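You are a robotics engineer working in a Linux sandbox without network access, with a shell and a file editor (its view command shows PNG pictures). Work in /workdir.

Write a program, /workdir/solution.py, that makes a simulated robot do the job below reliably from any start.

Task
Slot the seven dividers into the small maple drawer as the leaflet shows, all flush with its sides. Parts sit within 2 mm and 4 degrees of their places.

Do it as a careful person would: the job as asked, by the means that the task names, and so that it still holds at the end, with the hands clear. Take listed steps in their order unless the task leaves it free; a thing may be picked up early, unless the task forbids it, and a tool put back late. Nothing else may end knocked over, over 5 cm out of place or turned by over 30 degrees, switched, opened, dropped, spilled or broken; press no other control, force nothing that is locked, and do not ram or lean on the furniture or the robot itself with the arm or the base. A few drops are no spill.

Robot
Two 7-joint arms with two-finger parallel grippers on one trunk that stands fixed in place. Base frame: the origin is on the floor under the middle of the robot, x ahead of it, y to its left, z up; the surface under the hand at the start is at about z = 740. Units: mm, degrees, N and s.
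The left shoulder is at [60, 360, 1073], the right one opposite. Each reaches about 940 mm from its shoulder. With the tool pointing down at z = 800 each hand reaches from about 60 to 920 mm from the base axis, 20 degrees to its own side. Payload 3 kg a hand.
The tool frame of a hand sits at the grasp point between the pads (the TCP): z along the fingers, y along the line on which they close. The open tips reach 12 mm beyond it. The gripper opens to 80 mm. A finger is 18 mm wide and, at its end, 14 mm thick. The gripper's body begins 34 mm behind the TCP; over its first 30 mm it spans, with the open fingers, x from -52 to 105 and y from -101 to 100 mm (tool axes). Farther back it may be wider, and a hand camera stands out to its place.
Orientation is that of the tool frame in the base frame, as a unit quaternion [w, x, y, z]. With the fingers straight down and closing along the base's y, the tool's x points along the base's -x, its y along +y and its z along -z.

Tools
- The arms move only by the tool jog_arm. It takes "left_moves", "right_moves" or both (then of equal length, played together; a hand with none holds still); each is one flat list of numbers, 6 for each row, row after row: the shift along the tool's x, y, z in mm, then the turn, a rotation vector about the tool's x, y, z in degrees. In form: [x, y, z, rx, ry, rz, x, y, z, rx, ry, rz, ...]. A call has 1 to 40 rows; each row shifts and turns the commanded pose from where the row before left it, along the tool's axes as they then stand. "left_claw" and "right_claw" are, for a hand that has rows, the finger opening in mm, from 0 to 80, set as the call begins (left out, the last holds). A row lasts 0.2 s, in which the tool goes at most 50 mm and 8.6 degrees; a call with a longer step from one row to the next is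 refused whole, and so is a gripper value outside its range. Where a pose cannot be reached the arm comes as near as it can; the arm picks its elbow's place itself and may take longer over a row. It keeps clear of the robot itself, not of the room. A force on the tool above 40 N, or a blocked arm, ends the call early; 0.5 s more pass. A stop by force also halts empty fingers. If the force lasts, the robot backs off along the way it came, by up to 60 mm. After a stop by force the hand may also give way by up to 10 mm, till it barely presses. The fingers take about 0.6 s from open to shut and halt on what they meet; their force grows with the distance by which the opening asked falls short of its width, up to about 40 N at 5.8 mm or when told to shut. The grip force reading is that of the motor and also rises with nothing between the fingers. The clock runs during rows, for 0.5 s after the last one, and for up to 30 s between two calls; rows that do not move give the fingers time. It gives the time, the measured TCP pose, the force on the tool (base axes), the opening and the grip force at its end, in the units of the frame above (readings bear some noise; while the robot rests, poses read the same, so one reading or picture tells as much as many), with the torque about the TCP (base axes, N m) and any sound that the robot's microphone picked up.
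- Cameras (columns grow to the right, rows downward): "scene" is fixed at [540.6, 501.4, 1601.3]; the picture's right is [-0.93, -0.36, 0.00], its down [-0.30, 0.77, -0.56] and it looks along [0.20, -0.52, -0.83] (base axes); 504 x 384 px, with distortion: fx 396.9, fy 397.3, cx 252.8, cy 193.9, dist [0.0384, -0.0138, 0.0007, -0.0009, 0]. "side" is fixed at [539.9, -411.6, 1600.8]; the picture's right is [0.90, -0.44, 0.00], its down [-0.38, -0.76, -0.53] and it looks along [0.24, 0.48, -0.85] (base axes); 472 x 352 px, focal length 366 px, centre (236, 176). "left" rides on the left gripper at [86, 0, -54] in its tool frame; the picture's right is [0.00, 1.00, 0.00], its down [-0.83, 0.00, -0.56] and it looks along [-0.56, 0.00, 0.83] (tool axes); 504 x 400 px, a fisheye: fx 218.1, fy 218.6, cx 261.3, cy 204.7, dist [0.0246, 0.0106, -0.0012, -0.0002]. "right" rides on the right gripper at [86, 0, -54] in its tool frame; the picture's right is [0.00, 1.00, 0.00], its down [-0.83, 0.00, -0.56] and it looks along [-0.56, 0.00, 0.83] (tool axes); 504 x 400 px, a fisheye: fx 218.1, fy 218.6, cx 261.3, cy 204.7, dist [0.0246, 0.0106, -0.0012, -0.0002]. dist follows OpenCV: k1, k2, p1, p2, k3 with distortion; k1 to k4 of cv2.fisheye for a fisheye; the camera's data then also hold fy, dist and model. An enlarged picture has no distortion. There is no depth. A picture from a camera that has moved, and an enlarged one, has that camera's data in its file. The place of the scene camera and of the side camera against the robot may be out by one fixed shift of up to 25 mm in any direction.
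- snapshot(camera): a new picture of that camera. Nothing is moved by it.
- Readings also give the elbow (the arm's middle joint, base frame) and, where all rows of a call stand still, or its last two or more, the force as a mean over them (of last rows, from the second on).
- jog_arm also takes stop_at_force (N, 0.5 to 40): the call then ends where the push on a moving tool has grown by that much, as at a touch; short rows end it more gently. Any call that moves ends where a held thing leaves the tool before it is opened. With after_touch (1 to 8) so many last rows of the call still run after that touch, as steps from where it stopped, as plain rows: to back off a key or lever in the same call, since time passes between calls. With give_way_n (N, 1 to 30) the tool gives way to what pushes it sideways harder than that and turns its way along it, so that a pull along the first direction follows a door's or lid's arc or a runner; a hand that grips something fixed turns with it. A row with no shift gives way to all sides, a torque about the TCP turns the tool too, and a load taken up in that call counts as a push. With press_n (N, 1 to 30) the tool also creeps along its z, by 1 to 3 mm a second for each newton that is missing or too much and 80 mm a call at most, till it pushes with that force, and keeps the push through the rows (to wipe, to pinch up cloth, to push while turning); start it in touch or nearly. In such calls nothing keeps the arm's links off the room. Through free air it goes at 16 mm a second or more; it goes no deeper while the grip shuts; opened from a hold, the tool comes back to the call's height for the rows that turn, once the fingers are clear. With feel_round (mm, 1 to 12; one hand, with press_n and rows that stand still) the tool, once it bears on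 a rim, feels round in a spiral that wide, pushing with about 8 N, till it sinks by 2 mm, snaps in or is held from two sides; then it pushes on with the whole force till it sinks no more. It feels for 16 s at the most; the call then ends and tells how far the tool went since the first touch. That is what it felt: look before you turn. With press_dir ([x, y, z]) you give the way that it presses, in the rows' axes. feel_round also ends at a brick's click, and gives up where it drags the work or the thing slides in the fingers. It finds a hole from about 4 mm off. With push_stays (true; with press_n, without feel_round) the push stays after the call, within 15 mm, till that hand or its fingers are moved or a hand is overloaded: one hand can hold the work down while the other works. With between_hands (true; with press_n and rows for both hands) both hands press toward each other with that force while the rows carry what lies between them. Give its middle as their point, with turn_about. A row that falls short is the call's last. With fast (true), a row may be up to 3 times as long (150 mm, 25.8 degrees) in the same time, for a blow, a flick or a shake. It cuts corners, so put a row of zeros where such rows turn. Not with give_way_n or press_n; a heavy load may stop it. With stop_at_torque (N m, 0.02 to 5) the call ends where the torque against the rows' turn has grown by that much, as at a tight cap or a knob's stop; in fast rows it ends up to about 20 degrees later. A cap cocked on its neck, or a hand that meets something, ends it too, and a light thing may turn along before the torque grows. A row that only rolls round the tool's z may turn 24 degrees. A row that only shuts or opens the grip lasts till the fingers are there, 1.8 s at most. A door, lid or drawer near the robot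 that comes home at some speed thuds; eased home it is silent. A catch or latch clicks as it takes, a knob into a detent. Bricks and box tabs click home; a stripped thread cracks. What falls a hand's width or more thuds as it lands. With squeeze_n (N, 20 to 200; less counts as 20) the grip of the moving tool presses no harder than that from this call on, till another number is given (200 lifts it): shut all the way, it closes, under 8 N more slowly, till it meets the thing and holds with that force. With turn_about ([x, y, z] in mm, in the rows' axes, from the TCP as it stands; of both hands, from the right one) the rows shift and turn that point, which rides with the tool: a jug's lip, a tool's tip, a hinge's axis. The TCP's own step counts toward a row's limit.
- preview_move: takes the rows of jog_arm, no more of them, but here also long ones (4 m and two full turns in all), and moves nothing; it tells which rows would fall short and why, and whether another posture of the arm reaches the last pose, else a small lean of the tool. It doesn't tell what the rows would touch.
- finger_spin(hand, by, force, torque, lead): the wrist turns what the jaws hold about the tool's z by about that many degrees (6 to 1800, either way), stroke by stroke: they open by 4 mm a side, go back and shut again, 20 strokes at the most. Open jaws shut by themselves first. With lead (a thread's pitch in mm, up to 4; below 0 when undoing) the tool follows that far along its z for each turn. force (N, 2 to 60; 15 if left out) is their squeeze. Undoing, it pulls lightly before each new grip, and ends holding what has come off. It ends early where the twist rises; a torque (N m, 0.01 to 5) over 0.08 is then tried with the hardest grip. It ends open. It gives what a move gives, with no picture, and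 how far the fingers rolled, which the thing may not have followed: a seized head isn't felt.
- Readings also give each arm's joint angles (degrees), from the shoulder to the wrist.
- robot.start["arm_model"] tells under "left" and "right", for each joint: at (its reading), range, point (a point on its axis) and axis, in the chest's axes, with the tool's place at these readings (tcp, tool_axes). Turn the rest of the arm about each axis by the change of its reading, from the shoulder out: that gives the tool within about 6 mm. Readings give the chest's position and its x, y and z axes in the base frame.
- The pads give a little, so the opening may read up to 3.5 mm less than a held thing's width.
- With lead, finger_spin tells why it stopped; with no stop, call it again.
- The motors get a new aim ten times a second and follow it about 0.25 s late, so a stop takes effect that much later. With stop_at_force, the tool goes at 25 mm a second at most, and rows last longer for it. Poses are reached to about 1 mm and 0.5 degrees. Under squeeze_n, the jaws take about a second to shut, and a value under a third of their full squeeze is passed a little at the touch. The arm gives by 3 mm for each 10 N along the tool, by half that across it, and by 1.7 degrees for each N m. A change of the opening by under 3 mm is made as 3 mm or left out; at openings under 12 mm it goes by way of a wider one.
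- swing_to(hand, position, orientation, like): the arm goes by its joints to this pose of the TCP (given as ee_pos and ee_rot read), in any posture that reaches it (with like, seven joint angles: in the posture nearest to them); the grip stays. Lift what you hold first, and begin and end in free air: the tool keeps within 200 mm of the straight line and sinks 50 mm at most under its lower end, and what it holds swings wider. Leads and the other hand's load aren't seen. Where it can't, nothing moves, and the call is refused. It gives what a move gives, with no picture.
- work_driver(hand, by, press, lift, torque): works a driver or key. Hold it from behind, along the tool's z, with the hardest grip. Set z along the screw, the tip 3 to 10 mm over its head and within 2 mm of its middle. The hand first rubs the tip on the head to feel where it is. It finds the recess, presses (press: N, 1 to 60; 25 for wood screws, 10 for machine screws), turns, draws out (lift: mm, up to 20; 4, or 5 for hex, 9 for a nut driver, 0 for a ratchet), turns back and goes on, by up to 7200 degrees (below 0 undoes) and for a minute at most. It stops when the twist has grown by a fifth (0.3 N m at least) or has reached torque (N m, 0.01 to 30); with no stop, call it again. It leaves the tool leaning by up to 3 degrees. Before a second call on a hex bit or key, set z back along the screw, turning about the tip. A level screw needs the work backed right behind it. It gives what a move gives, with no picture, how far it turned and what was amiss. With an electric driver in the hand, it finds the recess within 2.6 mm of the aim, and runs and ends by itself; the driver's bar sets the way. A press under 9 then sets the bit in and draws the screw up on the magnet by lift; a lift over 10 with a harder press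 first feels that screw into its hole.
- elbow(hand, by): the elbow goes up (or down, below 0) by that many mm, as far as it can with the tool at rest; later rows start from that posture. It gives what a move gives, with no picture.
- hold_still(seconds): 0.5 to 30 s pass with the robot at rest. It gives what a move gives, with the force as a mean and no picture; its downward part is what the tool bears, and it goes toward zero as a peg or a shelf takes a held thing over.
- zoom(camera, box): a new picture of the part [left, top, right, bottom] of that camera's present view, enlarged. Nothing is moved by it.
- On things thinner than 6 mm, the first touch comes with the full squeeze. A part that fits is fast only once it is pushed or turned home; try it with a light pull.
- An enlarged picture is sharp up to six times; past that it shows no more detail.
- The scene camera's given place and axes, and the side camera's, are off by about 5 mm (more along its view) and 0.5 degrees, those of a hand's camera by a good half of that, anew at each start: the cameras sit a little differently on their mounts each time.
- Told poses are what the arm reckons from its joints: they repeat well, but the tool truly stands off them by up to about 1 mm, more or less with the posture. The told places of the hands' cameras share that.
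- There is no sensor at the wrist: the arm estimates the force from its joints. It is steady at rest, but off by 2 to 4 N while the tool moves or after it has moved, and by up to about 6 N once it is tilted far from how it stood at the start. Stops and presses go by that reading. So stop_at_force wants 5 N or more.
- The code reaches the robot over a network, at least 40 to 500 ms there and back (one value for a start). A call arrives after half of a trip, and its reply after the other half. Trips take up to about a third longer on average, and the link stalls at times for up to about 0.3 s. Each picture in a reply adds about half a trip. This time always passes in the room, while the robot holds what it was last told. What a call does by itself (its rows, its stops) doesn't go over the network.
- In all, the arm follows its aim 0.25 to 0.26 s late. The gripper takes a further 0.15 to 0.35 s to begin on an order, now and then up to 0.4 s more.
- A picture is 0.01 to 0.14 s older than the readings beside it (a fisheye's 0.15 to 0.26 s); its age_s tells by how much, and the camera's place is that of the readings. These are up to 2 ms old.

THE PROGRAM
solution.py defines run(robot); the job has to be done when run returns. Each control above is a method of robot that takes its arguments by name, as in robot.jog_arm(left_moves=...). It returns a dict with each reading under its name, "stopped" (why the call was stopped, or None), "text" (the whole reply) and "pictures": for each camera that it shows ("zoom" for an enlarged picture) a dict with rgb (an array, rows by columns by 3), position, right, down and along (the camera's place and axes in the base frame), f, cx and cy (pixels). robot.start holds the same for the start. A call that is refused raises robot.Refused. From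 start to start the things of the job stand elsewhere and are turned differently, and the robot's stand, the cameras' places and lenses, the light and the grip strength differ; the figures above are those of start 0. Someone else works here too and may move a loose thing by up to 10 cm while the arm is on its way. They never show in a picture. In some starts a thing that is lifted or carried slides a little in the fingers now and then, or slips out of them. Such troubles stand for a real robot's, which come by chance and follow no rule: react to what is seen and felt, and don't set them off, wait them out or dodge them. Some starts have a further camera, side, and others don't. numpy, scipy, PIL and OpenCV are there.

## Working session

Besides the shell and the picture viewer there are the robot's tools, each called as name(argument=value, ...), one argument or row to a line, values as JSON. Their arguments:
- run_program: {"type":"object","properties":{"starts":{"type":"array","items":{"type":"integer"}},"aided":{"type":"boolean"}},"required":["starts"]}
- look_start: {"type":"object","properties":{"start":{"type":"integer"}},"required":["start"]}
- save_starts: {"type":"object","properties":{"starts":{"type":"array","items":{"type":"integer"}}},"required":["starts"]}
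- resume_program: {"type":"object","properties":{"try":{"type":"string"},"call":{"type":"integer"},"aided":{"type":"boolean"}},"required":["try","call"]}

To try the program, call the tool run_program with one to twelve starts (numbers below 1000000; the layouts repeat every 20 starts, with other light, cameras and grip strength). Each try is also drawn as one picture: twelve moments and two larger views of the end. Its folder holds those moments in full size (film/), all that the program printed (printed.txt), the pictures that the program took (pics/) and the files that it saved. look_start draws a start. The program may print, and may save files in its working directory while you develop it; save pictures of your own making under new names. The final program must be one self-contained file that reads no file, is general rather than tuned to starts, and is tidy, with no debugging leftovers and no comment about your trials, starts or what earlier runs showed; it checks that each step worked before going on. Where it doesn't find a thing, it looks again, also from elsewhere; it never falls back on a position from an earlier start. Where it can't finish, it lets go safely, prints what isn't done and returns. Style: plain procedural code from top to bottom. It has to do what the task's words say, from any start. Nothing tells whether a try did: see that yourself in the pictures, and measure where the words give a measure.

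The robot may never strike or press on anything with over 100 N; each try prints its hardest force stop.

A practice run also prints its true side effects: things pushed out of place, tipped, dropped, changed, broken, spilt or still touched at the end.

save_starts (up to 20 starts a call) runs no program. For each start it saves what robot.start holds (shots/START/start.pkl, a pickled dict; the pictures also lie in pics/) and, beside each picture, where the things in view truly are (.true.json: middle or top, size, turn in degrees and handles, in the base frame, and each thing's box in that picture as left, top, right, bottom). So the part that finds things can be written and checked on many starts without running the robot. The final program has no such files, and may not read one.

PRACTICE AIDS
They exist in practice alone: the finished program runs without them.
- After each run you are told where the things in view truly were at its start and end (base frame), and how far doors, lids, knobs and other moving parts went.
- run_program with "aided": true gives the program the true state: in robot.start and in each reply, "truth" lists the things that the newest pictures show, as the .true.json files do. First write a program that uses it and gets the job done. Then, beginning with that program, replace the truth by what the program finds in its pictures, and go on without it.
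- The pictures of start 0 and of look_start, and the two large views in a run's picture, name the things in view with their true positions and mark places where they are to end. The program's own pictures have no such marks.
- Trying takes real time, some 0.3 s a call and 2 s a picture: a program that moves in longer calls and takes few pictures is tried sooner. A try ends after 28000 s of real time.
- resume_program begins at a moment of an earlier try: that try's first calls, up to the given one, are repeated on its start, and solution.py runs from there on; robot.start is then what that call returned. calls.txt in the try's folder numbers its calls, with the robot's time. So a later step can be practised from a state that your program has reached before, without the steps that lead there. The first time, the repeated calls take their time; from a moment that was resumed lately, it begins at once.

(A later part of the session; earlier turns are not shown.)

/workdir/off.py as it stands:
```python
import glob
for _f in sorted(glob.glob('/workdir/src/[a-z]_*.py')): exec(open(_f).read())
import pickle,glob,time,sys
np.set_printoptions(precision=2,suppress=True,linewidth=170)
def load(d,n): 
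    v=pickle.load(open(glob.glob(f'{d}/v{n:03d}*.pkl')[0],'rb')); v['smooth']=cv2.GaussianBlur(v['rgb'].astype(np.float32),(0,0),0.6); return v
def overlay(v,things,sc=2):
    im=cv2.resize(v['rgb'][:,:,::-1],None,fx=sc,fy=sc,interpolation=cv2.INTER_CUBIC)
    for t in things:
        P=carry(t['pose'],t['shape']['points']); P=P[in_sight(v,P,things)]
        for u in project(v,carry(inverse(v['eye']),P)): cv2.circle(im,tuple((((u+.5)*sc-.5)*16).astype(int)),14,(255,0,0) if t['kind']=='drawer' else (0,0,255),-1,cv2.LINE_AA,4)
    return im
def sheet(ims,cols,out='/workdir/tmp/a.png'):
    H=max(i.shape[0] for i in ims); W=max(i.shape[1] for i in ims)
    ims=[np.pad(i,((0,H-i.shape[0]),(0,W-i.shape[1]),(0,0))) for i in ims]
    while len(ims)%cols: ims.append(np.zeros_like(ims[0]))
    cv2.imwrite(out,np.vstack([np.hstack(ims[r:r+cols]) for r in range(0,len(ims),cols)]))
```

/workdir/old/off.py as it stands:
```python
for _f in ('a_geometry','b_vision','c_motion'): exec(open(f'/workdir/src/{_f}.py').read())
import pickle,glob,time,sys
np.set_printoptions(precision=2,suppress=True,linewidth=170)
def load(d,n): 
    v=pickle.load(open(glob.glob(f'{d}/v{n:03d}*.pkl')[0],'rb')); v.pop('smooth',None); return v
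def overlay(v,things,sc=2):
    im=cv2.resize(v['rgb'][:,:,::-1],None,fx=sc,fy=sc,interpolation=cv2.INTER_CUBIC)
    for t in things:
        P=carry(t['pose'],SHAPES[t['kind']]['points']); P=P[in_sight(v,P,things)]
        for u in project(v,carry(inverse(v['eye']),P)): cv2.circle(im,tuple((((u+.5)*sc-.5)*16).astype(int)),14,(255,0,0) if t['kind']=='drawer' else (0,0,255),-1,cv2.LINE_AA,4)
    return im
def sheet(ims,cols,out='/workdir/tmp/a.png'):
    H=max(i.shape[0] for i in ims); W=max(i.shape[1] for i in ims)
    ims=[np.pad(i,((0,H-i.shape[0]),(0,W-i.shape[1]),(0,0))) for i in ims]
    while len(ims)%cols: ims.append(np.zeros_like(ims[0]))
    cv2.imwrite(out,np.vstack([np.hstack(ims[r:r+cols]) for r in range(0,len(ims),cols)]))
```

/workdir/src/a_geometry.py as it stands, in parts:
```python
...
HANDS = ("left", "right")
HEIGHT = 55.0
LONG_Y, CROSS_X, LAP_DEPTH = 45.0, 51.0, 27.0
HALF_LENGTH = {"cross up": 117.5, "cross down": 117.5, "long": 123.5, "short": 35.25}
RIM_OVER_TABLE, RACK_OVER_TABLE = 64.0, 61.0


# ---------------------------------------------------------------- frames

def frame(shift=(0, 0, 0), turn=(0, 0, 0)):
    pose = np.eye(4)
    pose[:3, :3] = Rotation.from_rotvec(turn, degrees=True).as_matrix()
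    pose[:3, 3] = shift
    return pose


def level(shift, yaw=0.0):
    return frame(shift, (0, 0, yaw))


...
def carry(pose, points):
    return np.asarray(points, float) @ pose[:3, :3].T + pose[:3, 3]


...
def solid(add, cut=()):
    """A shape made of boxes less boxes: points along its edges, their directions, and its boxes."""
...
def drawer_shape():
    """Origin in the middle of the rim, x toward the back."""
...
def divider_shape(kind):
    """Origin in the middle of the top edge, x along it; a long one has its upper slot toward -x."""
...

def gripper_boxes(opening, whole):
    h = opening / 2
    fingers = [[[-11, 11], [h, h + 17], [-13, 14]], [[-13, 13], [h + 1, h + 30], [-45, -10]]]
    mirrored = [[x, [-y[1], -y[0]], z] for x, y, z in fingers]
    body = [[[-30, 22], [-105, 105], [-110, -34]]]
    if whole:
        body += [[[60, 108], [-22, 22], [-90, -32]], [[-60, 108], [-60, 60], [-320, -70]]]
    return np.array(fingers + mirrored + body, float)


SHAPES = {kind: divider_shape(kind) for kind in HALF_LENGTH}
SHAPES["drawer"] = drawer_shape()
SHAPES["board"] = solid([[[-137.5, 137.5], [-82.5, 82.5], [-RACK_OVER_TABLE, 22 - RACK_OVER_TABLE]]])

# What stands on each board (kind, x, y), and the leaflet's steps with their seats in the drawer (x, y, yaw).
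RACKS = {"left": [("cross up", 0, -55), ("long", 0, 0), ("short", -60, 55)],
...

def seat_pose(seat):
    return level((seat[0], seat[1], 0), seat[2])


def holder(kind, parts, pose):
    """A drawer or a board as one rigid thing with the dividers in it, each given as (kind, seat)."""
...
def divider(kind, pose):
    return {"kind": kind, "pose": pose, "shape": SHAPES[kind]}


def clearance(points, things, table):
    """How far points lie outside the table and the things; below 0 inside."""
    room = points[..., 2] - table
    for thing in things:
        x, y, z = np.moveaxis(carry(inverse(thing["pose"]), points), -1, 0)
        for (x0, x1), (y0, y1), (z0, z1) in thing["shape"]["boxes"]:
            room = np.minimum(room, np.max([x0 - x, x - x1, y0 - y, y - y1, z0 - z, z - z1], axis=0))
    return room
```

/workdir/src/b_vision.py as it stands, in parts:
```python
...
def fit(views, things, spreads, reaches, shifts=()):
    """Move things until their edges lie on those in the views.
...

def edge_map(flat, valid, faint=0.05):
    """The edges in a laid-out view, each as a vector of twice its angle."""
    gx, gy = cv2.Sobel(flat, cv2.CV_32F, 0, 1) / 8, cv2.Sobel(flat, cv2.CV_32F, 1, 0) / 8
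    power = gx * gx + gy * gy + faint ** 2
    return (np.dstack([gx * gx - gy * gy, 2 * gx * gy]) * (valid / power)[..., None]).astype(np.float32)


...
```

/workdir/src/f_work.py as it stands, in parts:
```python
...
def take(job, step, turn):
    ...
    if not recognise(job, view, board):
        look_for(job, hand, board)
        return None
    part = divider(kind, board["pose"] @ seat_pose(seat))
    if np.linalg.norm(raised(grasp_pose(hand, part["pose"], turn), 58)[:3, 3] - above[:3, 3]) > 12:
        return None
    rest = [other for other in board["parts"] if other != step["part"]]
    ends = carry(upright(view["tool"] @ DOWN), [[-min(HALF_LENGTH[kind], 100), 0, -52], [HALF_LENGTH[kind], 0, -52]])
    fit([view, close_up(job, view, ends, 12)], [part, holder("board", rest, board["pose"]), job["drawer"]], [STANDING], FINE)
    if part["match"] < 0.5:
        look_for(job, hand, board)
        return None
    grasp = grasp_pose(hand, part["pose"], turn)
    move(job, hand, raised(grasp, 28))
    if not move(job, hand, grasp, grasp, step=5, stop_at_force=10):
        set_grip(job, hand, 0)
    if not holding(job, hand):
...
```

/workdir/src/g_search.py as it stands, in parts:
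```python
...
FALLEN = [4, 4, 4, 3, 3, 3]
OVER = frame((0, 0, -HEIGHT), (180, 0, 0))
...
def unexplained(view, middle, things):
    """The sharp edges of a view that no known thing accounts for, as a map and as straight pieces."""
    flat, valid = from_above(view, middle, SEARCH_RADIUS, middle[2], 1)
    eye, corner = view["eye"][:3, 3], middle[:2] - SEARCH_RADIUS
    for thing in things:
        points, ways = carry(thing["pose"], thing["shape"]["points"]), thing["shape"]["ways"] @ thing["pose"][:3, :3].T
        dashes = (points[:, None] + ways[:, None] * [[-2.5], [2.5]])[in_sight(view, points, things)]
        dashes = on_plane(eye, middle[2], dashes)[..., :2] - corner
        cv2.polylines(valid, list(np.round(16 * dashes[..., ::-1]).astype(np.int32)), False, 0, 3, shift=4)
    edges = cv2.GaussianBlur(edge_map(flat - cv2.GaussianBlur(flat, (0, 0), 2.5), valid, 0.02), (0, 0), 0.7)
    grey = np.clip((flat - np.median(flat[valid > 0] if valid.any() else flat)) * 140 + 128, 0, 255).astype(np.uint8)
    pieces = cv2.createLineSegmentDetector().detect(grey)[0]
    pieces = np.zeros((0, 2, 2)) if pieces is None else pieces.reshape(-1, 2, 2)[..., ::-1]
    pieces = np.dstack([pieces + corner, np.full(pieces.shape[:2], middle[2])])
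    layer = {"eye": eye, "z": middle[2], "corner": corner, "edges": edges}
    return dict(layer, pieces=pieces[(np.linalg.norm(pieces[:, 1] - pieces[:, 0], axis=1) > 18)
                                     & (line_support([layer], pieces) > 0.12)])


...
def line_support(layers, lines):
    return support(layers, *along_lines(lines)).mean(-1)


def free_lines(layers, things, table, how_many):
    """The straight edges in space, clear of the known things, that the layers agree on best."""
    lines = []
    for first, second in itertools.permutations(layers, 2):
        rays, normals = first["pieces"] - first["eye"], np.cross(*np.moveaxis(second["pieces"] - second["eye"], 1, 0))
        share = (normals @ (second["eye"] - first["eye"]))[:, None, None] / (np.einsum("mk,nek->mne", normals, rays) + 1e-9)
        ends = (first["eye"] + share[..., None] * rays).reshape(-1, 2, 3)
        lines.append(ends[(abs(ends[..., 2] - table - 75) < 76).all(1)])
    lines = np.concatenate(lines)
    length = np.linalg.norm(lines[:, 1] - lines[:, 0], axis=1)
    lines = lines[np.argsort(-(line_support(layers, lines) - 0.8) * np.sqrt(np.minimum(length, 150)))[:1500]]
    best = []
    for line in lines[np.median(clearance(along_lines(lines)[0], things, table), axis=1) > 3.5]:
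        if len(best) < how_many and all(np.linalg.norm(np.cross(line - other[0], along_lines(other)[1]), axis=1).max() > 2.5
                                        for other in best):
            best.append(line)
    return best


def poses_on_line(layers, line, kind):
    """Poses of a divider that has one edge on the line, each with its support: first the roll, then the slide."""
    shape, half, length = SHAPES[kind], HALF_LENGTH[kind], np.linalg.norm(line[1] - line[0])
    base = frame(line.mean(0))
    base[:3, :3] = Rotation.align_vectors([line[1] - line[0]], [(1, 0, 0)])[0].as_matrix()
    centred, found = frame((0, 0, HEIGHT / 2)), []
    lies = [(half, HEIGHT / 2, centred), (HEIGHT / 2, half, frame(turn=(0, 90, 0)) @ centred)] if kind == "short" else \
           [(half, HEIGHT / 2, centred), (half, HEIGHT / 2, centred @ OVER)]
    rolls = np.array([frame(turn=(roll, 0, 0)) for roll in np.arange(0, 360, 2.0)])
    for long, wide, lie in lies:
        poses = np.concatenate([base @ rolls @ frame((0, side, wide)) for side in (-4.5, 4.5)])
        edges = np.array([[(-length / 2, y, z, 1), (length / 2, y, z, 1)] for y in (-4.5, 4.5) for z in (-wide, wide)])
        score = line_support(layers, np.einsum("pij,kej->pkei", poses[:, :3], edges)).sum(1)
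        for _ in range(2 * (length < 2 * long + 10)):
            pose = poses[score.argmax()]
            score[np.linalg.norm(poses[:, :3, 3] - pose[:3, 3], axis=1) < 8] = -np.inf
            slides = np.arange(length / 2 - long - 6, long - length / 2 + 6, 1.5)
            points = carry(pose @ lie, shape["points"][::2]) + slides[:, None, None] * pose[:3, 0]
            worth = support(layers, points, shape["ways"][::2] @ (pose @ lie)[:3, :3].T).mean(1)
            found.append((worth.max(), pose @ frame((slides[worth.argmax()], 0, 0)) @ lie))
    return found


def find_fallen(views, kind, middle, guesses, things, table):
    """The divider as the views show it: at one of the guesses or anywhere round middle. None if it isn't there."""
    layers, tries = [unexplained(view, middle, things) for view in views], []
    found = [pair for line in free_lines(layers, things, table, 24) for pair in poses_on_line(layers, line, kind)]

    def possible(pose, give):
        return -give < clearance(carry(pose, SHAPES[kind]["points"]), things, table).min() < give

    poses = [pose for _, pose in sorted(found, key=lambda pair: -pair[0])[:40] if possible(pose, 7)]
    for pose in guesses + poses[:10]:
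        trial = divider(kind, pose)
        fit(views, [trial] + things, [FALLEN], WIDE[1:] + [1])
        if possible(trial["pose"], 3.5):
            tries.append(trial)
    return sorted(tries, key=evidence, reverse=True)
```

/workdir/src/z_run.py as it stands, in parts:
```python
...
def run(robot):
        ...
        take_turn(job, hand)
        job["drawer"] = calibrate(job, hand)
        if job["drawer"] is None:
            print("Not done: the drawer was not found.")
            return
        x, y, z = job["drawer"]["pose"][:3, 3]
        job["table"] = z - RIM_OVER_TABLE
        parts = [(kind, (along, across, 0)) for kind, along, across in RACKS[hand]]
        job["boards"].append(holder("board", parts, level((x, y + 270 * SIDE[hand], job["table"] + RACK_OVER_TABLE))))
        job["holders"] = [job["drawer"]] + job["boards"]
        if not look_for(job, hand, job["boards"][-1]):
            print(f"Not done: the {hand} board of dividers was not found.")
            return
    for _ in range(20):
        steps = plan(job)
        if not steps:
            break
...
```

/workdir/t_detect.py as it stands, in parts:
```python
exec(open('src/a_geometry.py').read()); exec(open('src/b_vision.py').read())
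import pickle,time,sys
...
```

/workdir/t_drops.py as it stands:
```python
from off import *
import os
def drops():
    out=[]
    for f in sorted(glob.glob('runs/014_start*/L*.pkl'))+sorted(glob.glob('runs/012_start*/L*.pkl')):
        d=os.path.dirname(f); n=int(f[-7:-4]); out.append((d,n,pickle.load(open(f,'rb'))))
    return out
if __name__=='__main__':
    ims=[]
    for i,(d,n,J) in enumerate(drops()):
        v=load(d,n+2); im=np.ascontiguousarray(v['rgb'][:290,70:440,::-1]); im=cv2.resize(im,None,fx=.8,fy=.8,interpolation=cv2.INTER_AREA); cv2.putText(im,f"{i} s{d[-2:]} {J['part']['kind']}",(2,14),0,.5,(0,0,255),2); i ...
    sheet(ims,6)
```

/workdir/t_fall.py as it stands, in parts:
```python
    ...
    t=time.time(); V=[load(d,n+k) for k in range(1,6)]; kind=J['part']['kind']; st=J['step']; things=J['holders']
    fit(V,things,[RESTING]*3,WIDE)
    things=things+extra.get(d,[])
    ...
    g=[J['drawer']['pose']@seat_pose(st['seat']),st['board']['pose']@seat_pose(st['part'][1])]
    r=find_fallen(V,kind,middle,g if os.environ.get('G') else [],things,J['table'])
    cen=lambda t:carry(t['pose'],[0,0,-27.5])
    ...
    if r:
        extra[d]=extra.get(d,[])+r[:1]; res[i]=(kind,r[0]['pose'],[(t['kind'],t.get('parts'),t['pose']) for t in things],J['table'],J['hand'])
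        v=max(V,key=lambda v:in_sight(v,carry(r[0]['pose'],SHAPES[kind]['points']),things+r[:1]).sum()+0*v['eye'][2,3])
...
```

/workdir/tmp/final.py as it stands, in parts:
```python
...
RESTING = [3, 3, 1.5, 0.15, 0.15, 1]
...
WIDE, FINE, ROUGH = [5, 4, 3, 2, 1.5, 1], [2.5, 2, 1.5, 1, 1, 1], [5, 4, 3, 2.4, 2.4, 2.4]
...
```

View /workdir/tmp/a.png

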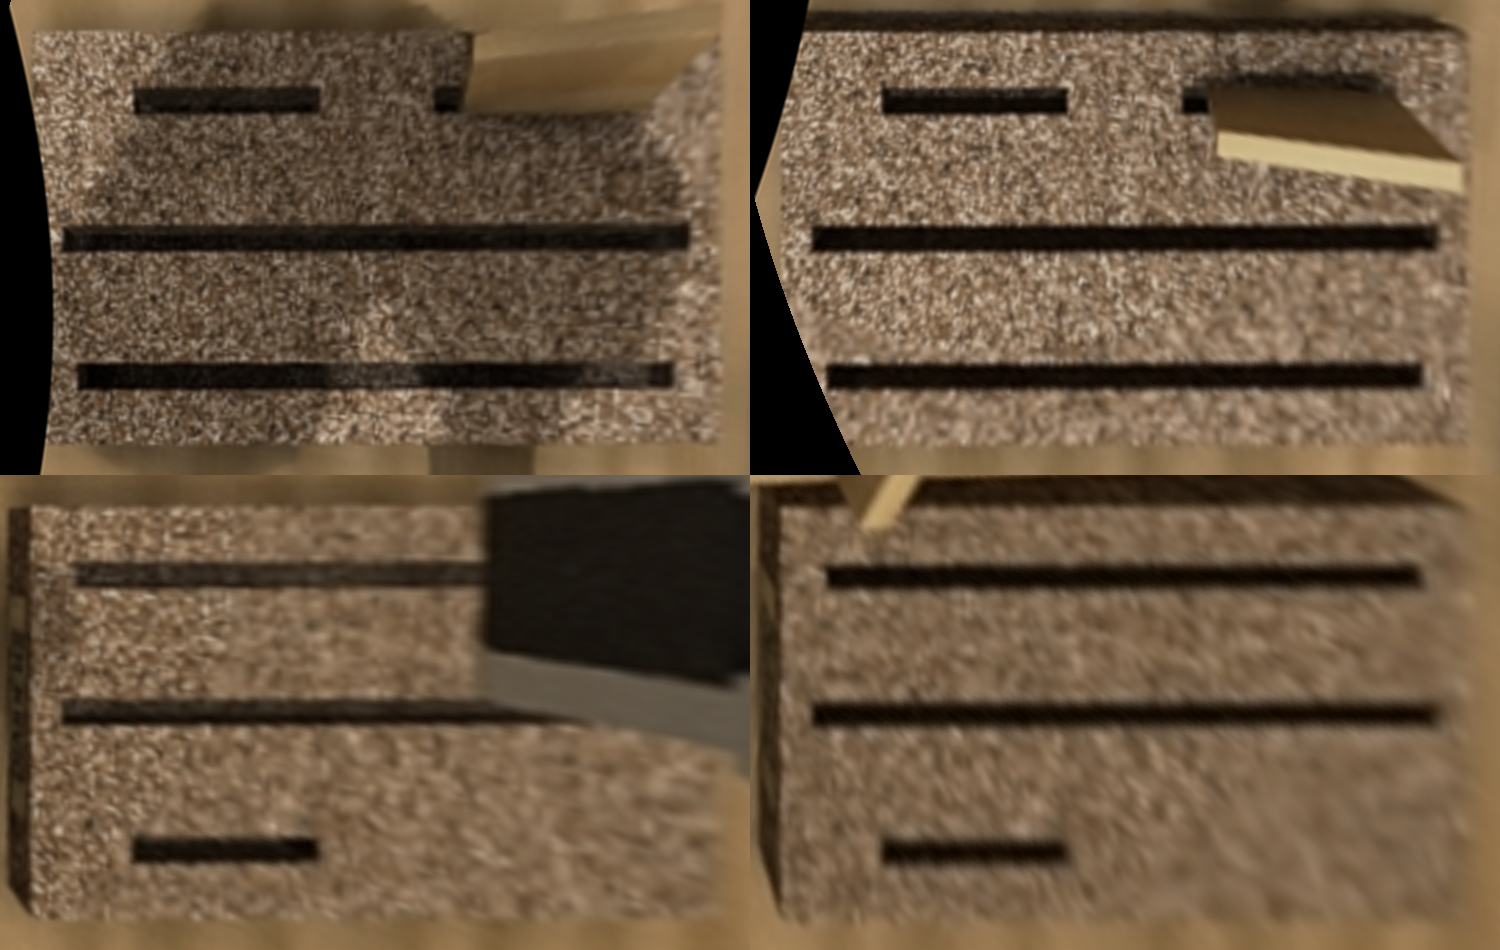

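```bash
cd /workdir && python - <<'EOF'
s=open('src/a_geometry.py').read()
a=s.index('SHAPES = {kind'); b=s.index('def seat_pose')
s=s[:a]+'''SHAPES = {kind: divider_shape(kind) for kind in HALF_LENGTH}
SHAPES.update({"drawer": drawer_shape(), "left board": board_shape("left"), "right board": board_shape("right")})


'''+s[b:]
s=s.replace('''RIM_OVER_TABLE, RACK_OVER_TABLE = 64.0, 61.0
''','''RIM_OVER_TABLE, RACK_OVER_TABLE = 64.0, 61.0

# What stands on each board (kind, x, y), and the leaflet's steps with their seats in the drawer (x, y, yaw).
RACKS = {"left": [("cross up", 0, -55), ("long", 0, 0), ("short", -60, 55)],
         "right": [("cross down", 0, 55), ("long", 0, 0), ("short", -60, -55), ("short", 60, -55)]}
LEAFLET = [("cross up", [(CROSS_X, 0, 90)]),
           ("long", [(0, LONG_Y, 0), (0, -LONG_Y, 0)]),
           ("cross down", [(-CROSS_X, 0, 90)]),
           ("short", [(0, 82.25, -90), (0, -82.25, 90), (88.25, 0, 180)])]
''')
s=s.replace('''def gripper_boxes(''','''def board_shape(side):
    """Origin over its middle, level with the top edges of the dividers that stand in its slots."""
    top = 22 - RACK_OVER_TABLE
    slots = [[[x - HALF_LENGTH[kind] - 2, x + HALF_LENGTH[kind] + 2], [y - 5.25, y + 5.25], [-HEIGHT, top]]
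             for kind, x, y in RACKS[side]]
    shape = solid([[[-137.5, 137.5], [-82.5, 82.5], [-RACK_OVER_TABLE, top]]], slots)
    lit = (shape["points"][:, 2] == top) | (abs(shape["points"][:, 1]) > 70) | (abs(shape["points"][:, 0]) > 130)
    return {name: value if name == "boxes" else value[lit] for name, value in shape.items()}


def gripper_boxes(''')
open('src/a_geometry.py','w').write(s)
s=open('src/f_work.py').read()
s=s.replace('holder("board", rest,','holder(board["kind"], rest,')
open('src/f_work.py','w').write(s)
s=open('src/z_run.py').read()
s=s.replace('holder("board", parts,','holder(f"{hand} board", parts,')
open('src/z_run.py','w').write(s)
s=open('t_fall.py').read()
s=s.replace("    fit(V,things,[RESTING]*3,WIDE)","    for b,h in zip(things[1:],HANDS): b.update(holder(h+' board',b['parts'],b['pose']))\n    fit(V,things,[RESTING]*3,WIDE)")
open('t_fall.py','w').write(s)
EOF
python t_fall.py
```

```text
0 41 cross up 3.5s [643. -50. 806.] up [ 0.26 -0.07  0.96] 0.62/0.37/1215 0.54/0.33/1149 0.49/0.27/1146
1 41 long 3.6s [629. -40. 790.] up [ 0.19 -0.95  0.24] 0.38/0.19/1007
2 41 long 3.3s NONE
3 42 long 3.1s [694. 216. 773.] up [0.   0.02 1.  ] 0.73/0.49/873 0.64/0.42/859 0.63/0.42/857
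4 42 long 3.8s [675. -64. 797.] up [0.36 0.93 0.05] 0.70/0.43/1091 0.56/0.35/1100 0.39/0.21/1116
5 42 cross down 2.4s NONE
6 43 long 3.4s [615.   2. 797.] up [ 0.35 -0.93  0.12] 0.69/0.41/1094 0.51/0.29/1087 0.44/0.26/1069
7 43 cross down 3.3s [550.   1. 794.] up [0.33 0.94 0.02] 0.70/0.40/1017 0.39/0.21/1055 0.35/0.20/1016
8 43 short 1.7s [692. 348. 781.] up [-0.01  0.83 -0.56] 0.44/0.30/309 0.34/0.27/334 0.33/0.21/337
9 44 long 3.2s [585. 468. 786.] up [ 0.   -0.57  0.82] 0.76/0.47/1177 0.63/0.38/1183 0.61/0.36/1186
10 44 long 2.6s NONE
11 44 short 1.9s [ 530. -172.  772.] up [ 0.   -0.01 -1.  ] 0.79/0.56/295 0.53/0.33/234 0.50/0.31/253
12 45 long 3.4s [697. 249. 767.] up [0. 1. 0.] 0.81/0.54/1250
13 45 long 3.2s [ 690. -186.  796.] up [-0.  1.  0.] 0.52/0.33/1020 0.34/0.24/935 0.29/0.16/814
14 45 cross down 3.4s [673.  10. 785.] up [ 0.26  0.96 -0.13] 0.79/0.51/1083 0.41/0.24/1181 0.41/0.24/1073
15 46 long 2.6s [ 765. -166.  774.] up [ 0.    0.07 -1.  ] 0.51/0.34/670
16 46 cross down 2.7s [ 744. -110.  773.] up [0.   0.01 1.  ] 0.77/0.47/728 0.59/0.37/839
17 46 short 2.0s [571. 180. 807.] up [ 0.   -1.    0.01] 0.76/0.42/359 0.40/0.21/331 0.38/0.21/344
18 47 short 2.2s [637.  90. 779.] up [-0.81 -0.59  0.03] 0.56/0.33/309 0.43/0.26/301 0.41/0.22/326
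19 47 short 1.4s [895. -46. 766.] up [-0.01 -0.61  0.79] 0.47/0.30/266
20 47 short 2.0s [634. 472. 773.] up [-0.   -0.03 -1.  ] 0.64/0.43/286 0.38/0.24/368 0.36/0.26/399
21 53 cross up 3.7s [716. 142. 784.] up [ 0.26 -0.96 -0.03] 0.77/0.43/1198
22 53 long 3.8s [660. 137. 801.] up [0.13 0.96 0.25] 0.73/0.41/1182 0.60/0.38/1193 0.60/0.37/1127
23 53 long 3.7s [669.  68. 804.] up [ 0.24 -0.    0.97] 0.81/0.51/1076 0.67/0.44/1073 0.67/0.44/1070
24 54 cross up 3.1s [775. 185. 744.] up [-0. -1.  0.] 0.87/0.54/871 0.54/0.30/914 0.50/0.28/908
25 55 long 3.6s [608. 176. 807.] up [-0.  1. -0.] 0.77/0.50/1097 0.63/0.40/1089 0.38/0.20/1085
26 55 long 3.3s NONE
27 55 cross down 3.0s NONE
28 57 short 2.2s [580. 181. 813.] up [ 0.48  0.01 -0.88] 0.75/0.48/325 0.40/0.26/150 0.24/0.15/290
29 57 short 2.2s [ 699. -137.  767.] up [ 0.   -1.   -0.01] 0.79/0.52/387
30 57 short 2.3s [662.  92. 813.] up [-0.53  0.07 -0.84] 0.76/0.47/355 0.36/0.20/346
31 29 cross up 3.6s [720.  54. 784.] up [ 0.25 -0.96 -0.08] 0.53/0.30/1223 0.44/0.26/1182 0.40/0.23/1178
32 30 cross down 3.2s [ 726. -133.  773.] up [-0.  0.  1.] 0.81/0.55/860 0.66/0.43/996 0.49/0.30/1180
33 32 long 3.2s [690. 371. 774.] up [-0.    0.01 -1.  ] 0.76/0.47/958 0.67/0.41/955 0.65/0.40/934
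```

```bash
cd /workdir && cat > t_dbg.py <<'EOF'
from t_drops import *
D=drops(); ims=[]
for i in map(int,sys.argv[1:]):
    d,n,J=D[i]; V=[load(d,n+k) for k in range(1,6)]; things=J['holders']; kind=J['part']['kind']
    for b,h in zip(things[1:],HANDS): b.update(holder(h+' board',b['parts'],b['pose']))
    fit(V,things,[RESTING]*3,WIDE); middle=np.r_[J['lost'][:2,3],J['table']+50]
    L=[unexplained(v,middle,things) for v in V]; lines=free_lines(L,things,J['table'],24)
    print(i,kind,[len(l['pieces']) for l in L],middle,[round(t['match'],2) for t in things]); print('  ',[(l.mean(0).round().tolist(),round(np.linalg.norm(l[1]-l[0])),round(float(line_support(L,l)),1)) for l in lines[:6]])
    f=sorted([p for l in lines for p in poses_on_line(L,l,kind)],key=lambda p:-p[0])
    for w,p in f[:5]: print('    ',round(w,2),carry(p,[0,0,-27.5]).round(),p[2,:3].round(2),round(clearance(carry(p,SHAPES[kind]['points']),things,J['table']).min(),1))
    for l in L[1:3]:
        im=cv2.cvtColor((np.linalg.norm(l['edges'],axis=2)*255).astype(np.uint8),cv2.COLOR_GRAY2BGR)
        for p in l['pieces']: a,b=(p[:,:2]-l['corner'])[:,::-1].astype(int); cv2.line(im,tuple(a),tuple(b),(0,0,255),1)
        ims.append(im)
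sheet(ims,4)
EOF
python t_dbg.py 5 10 26 19
```

```text
5 cross down [65, 61, 74, 84, 82] [ 671.1  -193.    789.19] [np.float64(0.68), np.float64(0.64), np.float64(0.69)]
   [([595.0, -104.0, 771.0], 66, 3.9), ([596.0, -104.0, 772.0], 67, 3.7), ([596.0, -104.0, 772.0], 68, 3.7), ([597.0, -104.0, 770.0], 67, 3.6), ([864.0, -87.0, 745.0], 245, 2.6), ([596.0, -104.0, 770.0], 65, 3.6)]
     1.1 [673. -64. 798.] [ 0.35 -0.94  0.04] -1.5
     1.07 [674. -64. 798.] [ 0.35  0.94 -0.04] -1.1
     1.03 [668. -67. 807.] [ 0.29 -0.92  0.24] 0.9
     1.03 [671. -67. 804.] [ 0.39 -0.92  0.07] 3.3
     1.02 [673. -64. 802.] [ 0.32 -0.94  0.14] -1.1
10 long [48, 41, 44, 59, 43] [ 594.9  -122.3   789.21] [np.float64(0.8), np.float64(0.7), np.float64(0.67)]
   [([659.0, -133.0, 801.0], 117, 3.4), ([660.0, -128.0, 794.0], 121, 3.1), ([659.0, -132.0, 800.0], 117, 3.1), ([657.0, -123.0, 801.0], 111, 3.0), ([659.0, -131.0, 799.0], 118, 2.7), ([505.0, -119.0, 802.0], 64, 3.3)]
     1.33 [ 594. -108.  775.] [-0.    0.51 -0.86] -8.0
     1.19 [ 595. -110.  779.] [0.04 0.47 0.88] -8.0
     1.17 [ 596. -108.  775.] [-0.   -0.51  0.86] -8.0
     1.15 [ 594. -108.  776.] [-0.02  0.47  0.88] -8.0
     1.1 [ 595. -109.  780.] [-0.02  0.53  0.85] -8.0
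26 long [76, 78, 102, 106, 106] [610.    50.   789.07] [np.float64(0.57), np.float64(0.87), np.float64(0.83)]
   [([674.0, 150.0, 811.0], 121, 3.1), ([673.0, 149.0, 812.0], 117, 3.0), ([677.0, 153.0, 809.0], 127, 2.7), ([802.0, -77.0, 782.0], 77, 3.0), ([700.0, 150.0, 804.0], 59, 3.3), ([547.0, 60.0, 796.0], 112, 2.6)]
     1.49 [610. 176. 810.] [-0.01  0.99 -0.1 ] -0.6
     1.49 [609. 176. 811.] [ 0.    0.99 -0.1 ] -0.0
     1.48 [609. 174. 810.] [-0.01  1.   -0.  ] 0.6
     1.44 [609. 177. 808.] [ 0.02  1.   -0.07] -3.6
     1.43 [609. 173. 814.] [-0.    0.98 -0.17] 1.4
19 short [40, 36, 37, 64, 35] [ 749.4  -162.8   788.81] [np.float64(0.83), np.float64(0.69), np.float64(0.78)]
   [([907.0, -81.0, 793.0], 112, 3.4), ([876.0, 8.0, 745.0], 175, 3.0), ([875.0, 8.0, 747.0], 174, 2.9), ([905.0, -83.0, 794.0], 115, 3.0), ([875.0, 9.0, 747.0], 174, 2.7), ([962.0, -94.0, 743.0], 165, 2.7)]
     1.53 [893. -46. 768.] [ 0.05 -0.65  0.75] 3.6
     1.46 [893. -46. 768.] [-0.   -0.72  0.7 ] 7.1
     1.33 [893. -46. 767.] [-0.05 -0.71  0.7 ] 4.2
     1.18 [921. -81. 755.] [ 0.75  0.09 -0.65] -28.9
     1.18 [922. -81. 751.] [ 0.7   0.1  -0.71] -31.9
```

View /workdir/tmp/a.png

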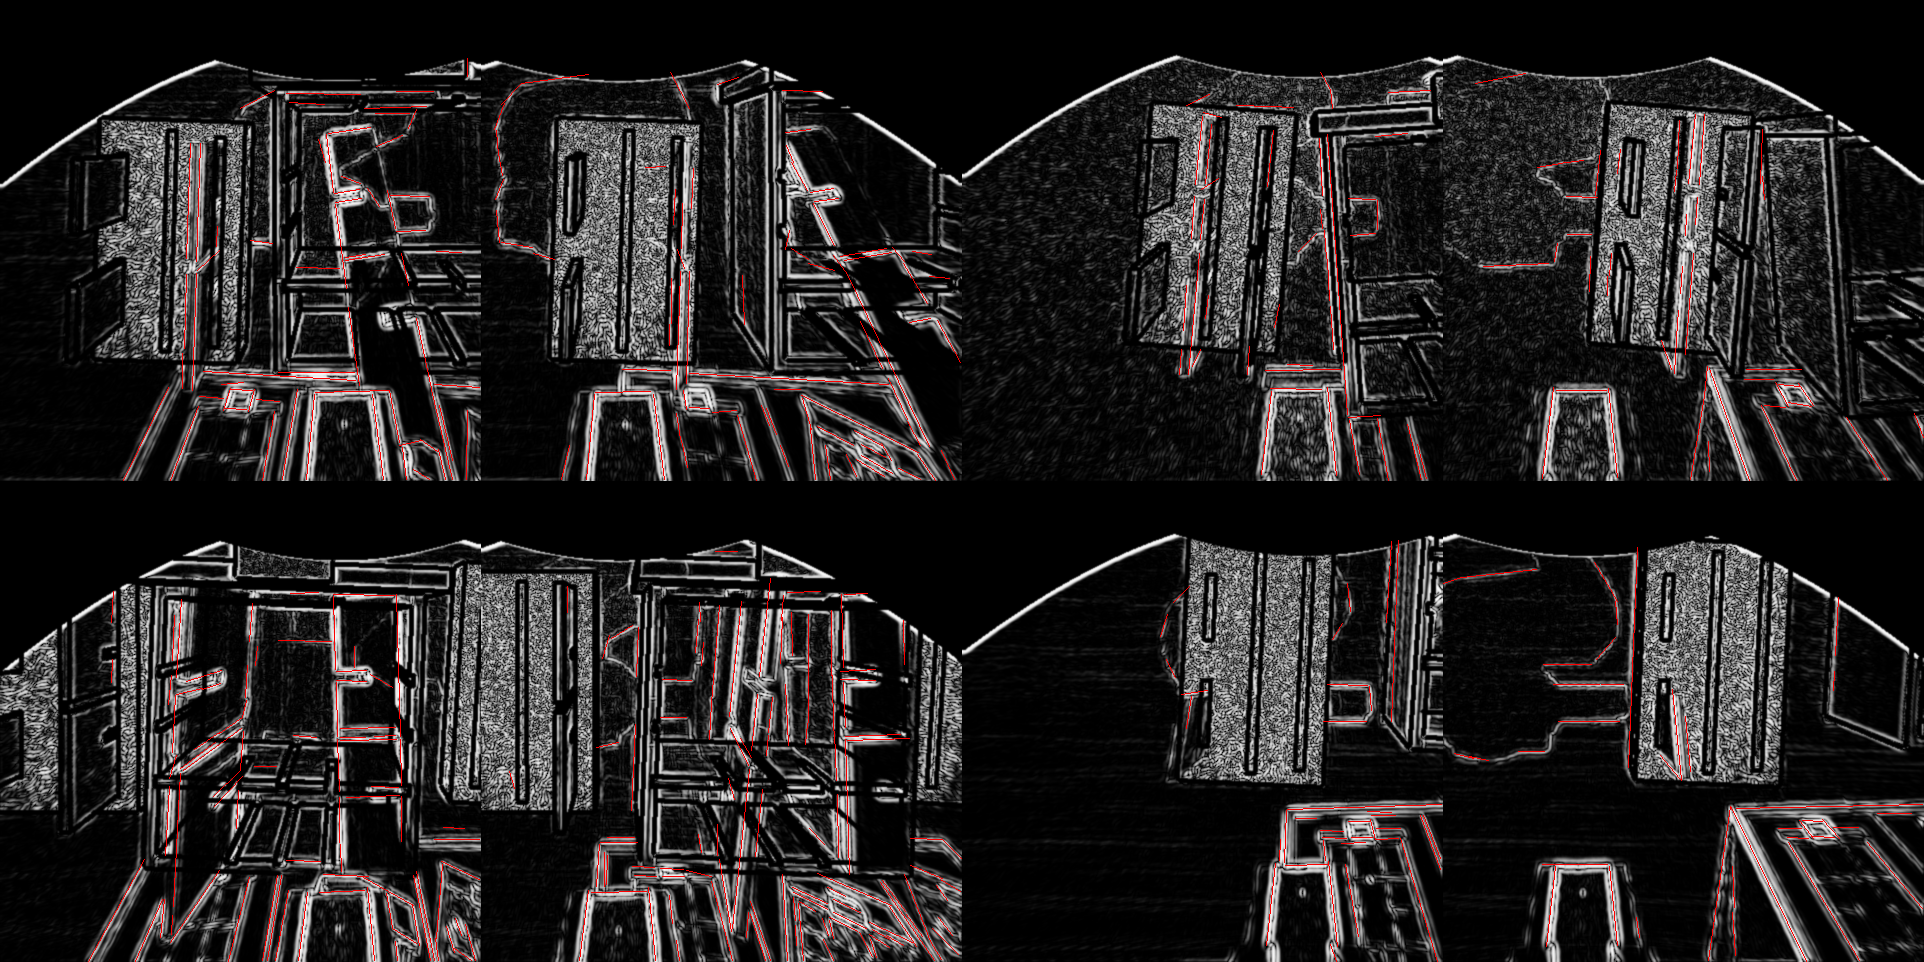

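```bash
cd /workdir && python - <<'EOF'
s=open('src/b_vision.py').read()
s=s.replace('''def edge_map(flat, valid, faint=0.05):
    """The edges in a laid-out view, each as a vector of twice its angle."""''','''def edge_map(flat, valid, faint=0.05, crowding=0.0):
    """The edges in a laid-out view, each as a vector of twice its angle; faint and crowded ones count less."""''')
s=s.replace('''    power = gx * gx + gy * gy + faint ** 2
''','''    power = gx * gx + gy * gy
    power += faint ** 2 + crowding * cv2.GaussianBlur(power, (0, 0), 3)
''')
open('src/b_vision.py','w').write(s)
s=open('src/a_geometry.py').read()
s=s.replace('''def clearance(''','''def leaflet_zone(drawer):
    """The room behind the drawer in which the leaflet leans."""
    pose = level(drawer["pose"][:3, 3] + (145, 0, -RIM_OVER_TABLE)) @ frame(turn=(0, 30, 0))
    return {"pose": pose, "shape": {"boxes": np.array([[[0, 300], [-270, 270], [-200, 330]]], float)}}


def clearance(''')
open('src/a_geometry.py','w').write(s)
s=open('src/g_search.py').read()
s=s.replace("valid, 0.02), (0, 0), 0.7)","valid, 0.018, 1.0), (0, 0), 0.7)").replace("> 0.12)])","> 0.1)])").replace("- 0.8) * np.sqrt","- 0.5) * np.sqrt").replace(".max() > 2.5",".max() > 3.5")
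s=s.replace("def poses_on_line(layers, line, kind):","def poses_on_line(layers, line, kind, things, table):")
s=s.replace('''        score = line_support(layers, np.einsum("pij,kej->pkei", poses[:, :3], edges)).sum(1)
''','''        edges = np.einsum("pij,kej->pkei", poses[:, :3], edges)
        score = line_support(layers, edges).sum(1) + 3 * np.minimum(clearance(edges.mean(2), things, table).min(1) + 2, 0)
''')
a=s.index('def find_fallen')
s=s[:a]+'''def find_fallen(job, views, kind, middle, guesses):
    """The divider as the views show it: at one of the guesses or anywhere round middle. None if it isn't there."""
    things, table = job["holders"], job["table"]
    layers = [unexplained(view, middle, things) for view in views]
    found = [pair for line in free_lines(layers, things + [job["leaflet"]], table, 30)
             for pair in poses_on_line(layers, line, kind, things, table)]

    def resting(pose, give):
        return abs(clearance(carry(pose, SHAPES[kind]["points"]), things, table).min()) < give

    def best_of(poses):
        tries = [divider(kind, pose) for pose in poses]
        for trial in tries:
            fit(views, [trial] + things, [FALLEN], WIDE[1:] + [1])
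        return max([trial for trial in tries if resting(trial["pose"], 3.5)], key=evidence, default=None)

    poses = [pose for _, pose in sorted(found, key=lambda pair: -pair[0])[:60] if resting(pose, 8)]
    best = best_of(guesses + poses[:10])
    nudges = [np.eye(4), OVER] + [frame(sign * np.array(shift), (sign * roll, 0, 0)) for sign in (-1, 1) for shift, roll in
                                  (((5, 0, 0), 0), ((0, 5, 0), 0), ((0, 0, 5), 0), ((0, 0, 0), 7), ((0, 6, 0), -7))]
    for _ in range(2):
        best = best and best_of([best["pose"] @ nudge for nudge in nudges])
    return best if best and best["match"] > 0.56 and best["seen"] > 100 else None
'''
open('src/g_search.py','w').write(s)
s=open('t_fall.py').read()
a=s.index("    r=find_fallen"); b=s.index("    if r:")
s=s[:a]+'''    J['holders']=things; J['leaflet']=leaflet_zone({'pose':frame(-J['pulled'])@J['drawer']['pose']})
    r=find_fallen(J,V,kind,middle,g if os.environ.get('G') else []); r=[r] if r else []
    cen=lambda t:carry(t['pose'],[0,0,-27.5])
    print(i,d[-2:],kind,f'{time.time()-t:.1f}s',*([cen(r[0]).round(),'up',r[0]['pose'][2,:3].round(2)]+[f"{x['match']:.2f}/{x['score']:.2f}/{x['seen']}" for x in r] if r else ['NONE']),flush=True)
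'''+s[b:]
s=s.replace("extra[d]=extra.get(d,[])+r[:1];","extra[d]=extra.get(d,[])+r[:1]*(i!=0);")
open('t_fall.py','w').write(s)
EOF
python t_fall.py
```

```text
0 41 cross up 7.0s [643. -50. 806.] up [-0.27  0.06  0.96] 0.64/0.37/1213
1 41 long 6.3s [629. -40. 790.] up [ 0.24 -0.92  0.32] 0.61/0.34/1081
2 41 long 6.0s [ 613. -153.  781.] up [0.23 0.97 0.  ] 0.77/0.48/1011
3 42 long 5.6s [694. 215. 773.] up [ 0.   -0.01  1.  ] 0.79/0.53/845
4 42 long 6.4s [675. -64. 798.] up [0.36 0.93 0.05] 0.71/0.40/1081
5 42 cross down 5.3s [ 689. -233.  774.] up [-0.    0.01  1.  ] 0.77/0.51/792
6 43 long 6.1s [615.   2. 797.] up [ 0.35 -0.93  0.12] 0.69/0.42/1094
7 43 cross down 5.9s [550.   1. 794.] up [0.33 0.94 0.02] 0.73/0.41/1051
8 43 short 2.8s NONE
9 44 long 5.8s [585. 468. 786.] up [ 0.   -0.57  0.82] 0.77/0.47/1178
10 44 long 5.6s [ 594. -122.  774.] up [-0.  0. -1.] 0.80/0.55/887
11 44 short 2.9s [ 530. -172.  772.] up [ 0.   -0.01  1.  ] 0.79/0.57/300
12 45 long 6.0s [697. 249. 767.] up [-0.  1. -0.] 0.81/0.52/1249
13 45 long 5.4s NONE
14 45 cross down 5.9s [673.  10. 786.] up [ 0.26  0.96 -0.12] 0.77/0.47/1188
15 46 long 3.6s NONE
16 46 cross down 5.7s [ 741. -165.  774.] up [-0.   -0.03 -1.  ] 0.61/0.41/863
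17 46 short 3.5s [571. 179. 807.] up [ 0.  1. -0.] 0.77/0.42/359
18 47 short 3.8s [638.  90. 778.] up [-0.81 -0.59 -0.01] 0.63/0.39/325
19 47 short 3.3s NONE
20 47 short 3.5s [634. 471. 773.] up [ 0.   -0.01  1.  ] 0.68/0.44/291
21 53 cross up 7.2s [716. 142. 784.] up [ 0.26 -0.97 -0.03] 0.77/0.43/1203
22 53 long 7.3s [660. 137. 800.] up [0.12 0.96 0.25] 0.74/0.43/1191
23 53 long 6.8s [669.  68. 804.] up [ 0.24 -0.    0.97] 0.81/0.50/1079
24 54 cross up 6.3s [775. 185. 744.] up [-0.  1. -0.] 0.87/0.54/874
25 55 long 7.4s [608. 176. 807.] up [-0.  1. -0.] 0.77/0.50/1097
26 55 long 7.5s [603.  49. 827.] up [-0.03  0.27  0.96] 0.75/0.46/1093
27 55 cross down 6.1s [ 589. -109.  774.] up [ 0.   -0.02  1.  ] 0.88/0.61/830
28 57 short 3.5s [580. 181. 813.] up [-0.48 -0.   -0.88] 0.76/0.50/325
29 57 short 3.8s [ 699. -137.  767.] up [-0. -1.  0.] 0.81/0.55/360
30 57 short 4.0s [662.  92. 812.] up [-0.53  0.07 -0.84] 0.76/0.48/356
31 29 cross up 7.5s [719.  55. 782.] up [ 0.26 -0.97  0.  ] 0.71/0.42/1285
32 30 cross down 6.6s [ 726. -133.  773.] up [-0.    0.01  1.  ] 0.81/0.55/861
33 32 long 6.4s [690. 370. 774.] up [ 0.   -0.02 -1.  ] 0.73/0.45/1007
```

```bash
cd /workdir && sed -i "s/lines=free_lines(L,things,J\['table'\],24)/lines=free_lines(L,things+[leaflet_zone({'pose':frame(-J['pulled'])@J['drawer']['pose']})],J['table'],30)/; s/poses_on_line(L,l,kind)/poses_on_line(L,l,kind,things,J['table'])/; s/for l in L\[1:3\]/for l in L/; s/sheet(ims,4)/sheet([i[80:420,60:420] for i in ims],5)/" t_dbg.py && python t_dbg.py 8 13 19
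```

```text
8 short [55, 38, 36, 43, 36] [666.1  331.4  788.82] [np.float64(0.71), np.float64(0.78), np.float64(0.63)]
   [([684.0, 377.0, 800.0], 68, 1.7), ([903.0, 219.0, 764.0], 210, 1.3), ([901.0, 201.0, 765.0], 227, 1.3), ([905.0, 220.0, 762.0], 200, 1.2), ([903.0, 205.0, 764.0], 232, 1.2), ([895.0, 294.0, 775.0], 91, 1.4)]
     0.6 [684. 366. 826.] [-0.01 -0.26  0.96] 36.4
     0.59 [686. 390. 776.] [-0.01  0.61 -0.8 ] -2.4
     0.59 [891. 210. 816.] [-0.72 -0.02  0.69] 17.8
     0.55 [692. 348. 781.] [ 0.    0.83 -0.56] 0.9
     0.54 [685. 388. 781.] [ 0.   -0.59 -0.81] -1.8
13 long [46, 47, 45, 63, 53] [ 690.8  -190.1   788.82] [np.float64(0.8), np.float64(0.65), np.float64(0.68)]
   [([752.0, -217.0, 801.0], 114, 2.4), ([754.0, -213.0, 793.0], 120, 2.3), ([754.0, -213.0, 794.0], 119, 1.9), ([767.0, -214.0, 791.0], 108, 1.9), ([750.0, -208.0, 800.0], 103, 1.9), ([752.0, -218.0, 802.0], 114, 1.9)]
     0.68 [ 688. -206.  828.] [ 0.    0.1  -0.99] 37.8
     0.68 [ 689. -208.  828.] [0.01 0.05 1.  ] 38.2
     0.62 [ 689. -193.  768.] [0.04 0.41 0.91] -7.9
     0.6 [ 691. -187.  810.] [ 0.    0.88 -0.47] 13.4
     0.6 [ 891. -153.  774.] [0.84 0.14 0.53] -83.7
19 short [41, 36, 37, 63, 35] [ 749.4  -162.8   788.81] [np.float64(0.83), np.float64(0.69), np.float64(0.78)]
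   [([752.0, -178.0, 808.0], 71, 2.1), ([825.0, 4.0, 800.0], 168, 1.2), ([812.0, -45.0, 816.0], 76, 1.3), ([819.0, -0.0, 806.0], 154, 1.1), ([884.0, -76.0, 818.0], 91, 1.2), ([854.0, -108.0, 800.0], 109, 1.2)]
     0.79 [887. -83. 791.] [-0.9   0.15  0.4 ] 9.4
     0.7 [892. -81. 784.] [0.99 0.07 0.14] 6.5
     0.64 [ 750. -153.  820.] [ 0.24 -0.8   0.54] 31.5
     0.64 [ 749. -152.  818.] [ 0.26 -0.83  0.49] 30.4
     0.64 [895. -77. 818.] [ 0.06 -0.09 -0.99] 29.7
```

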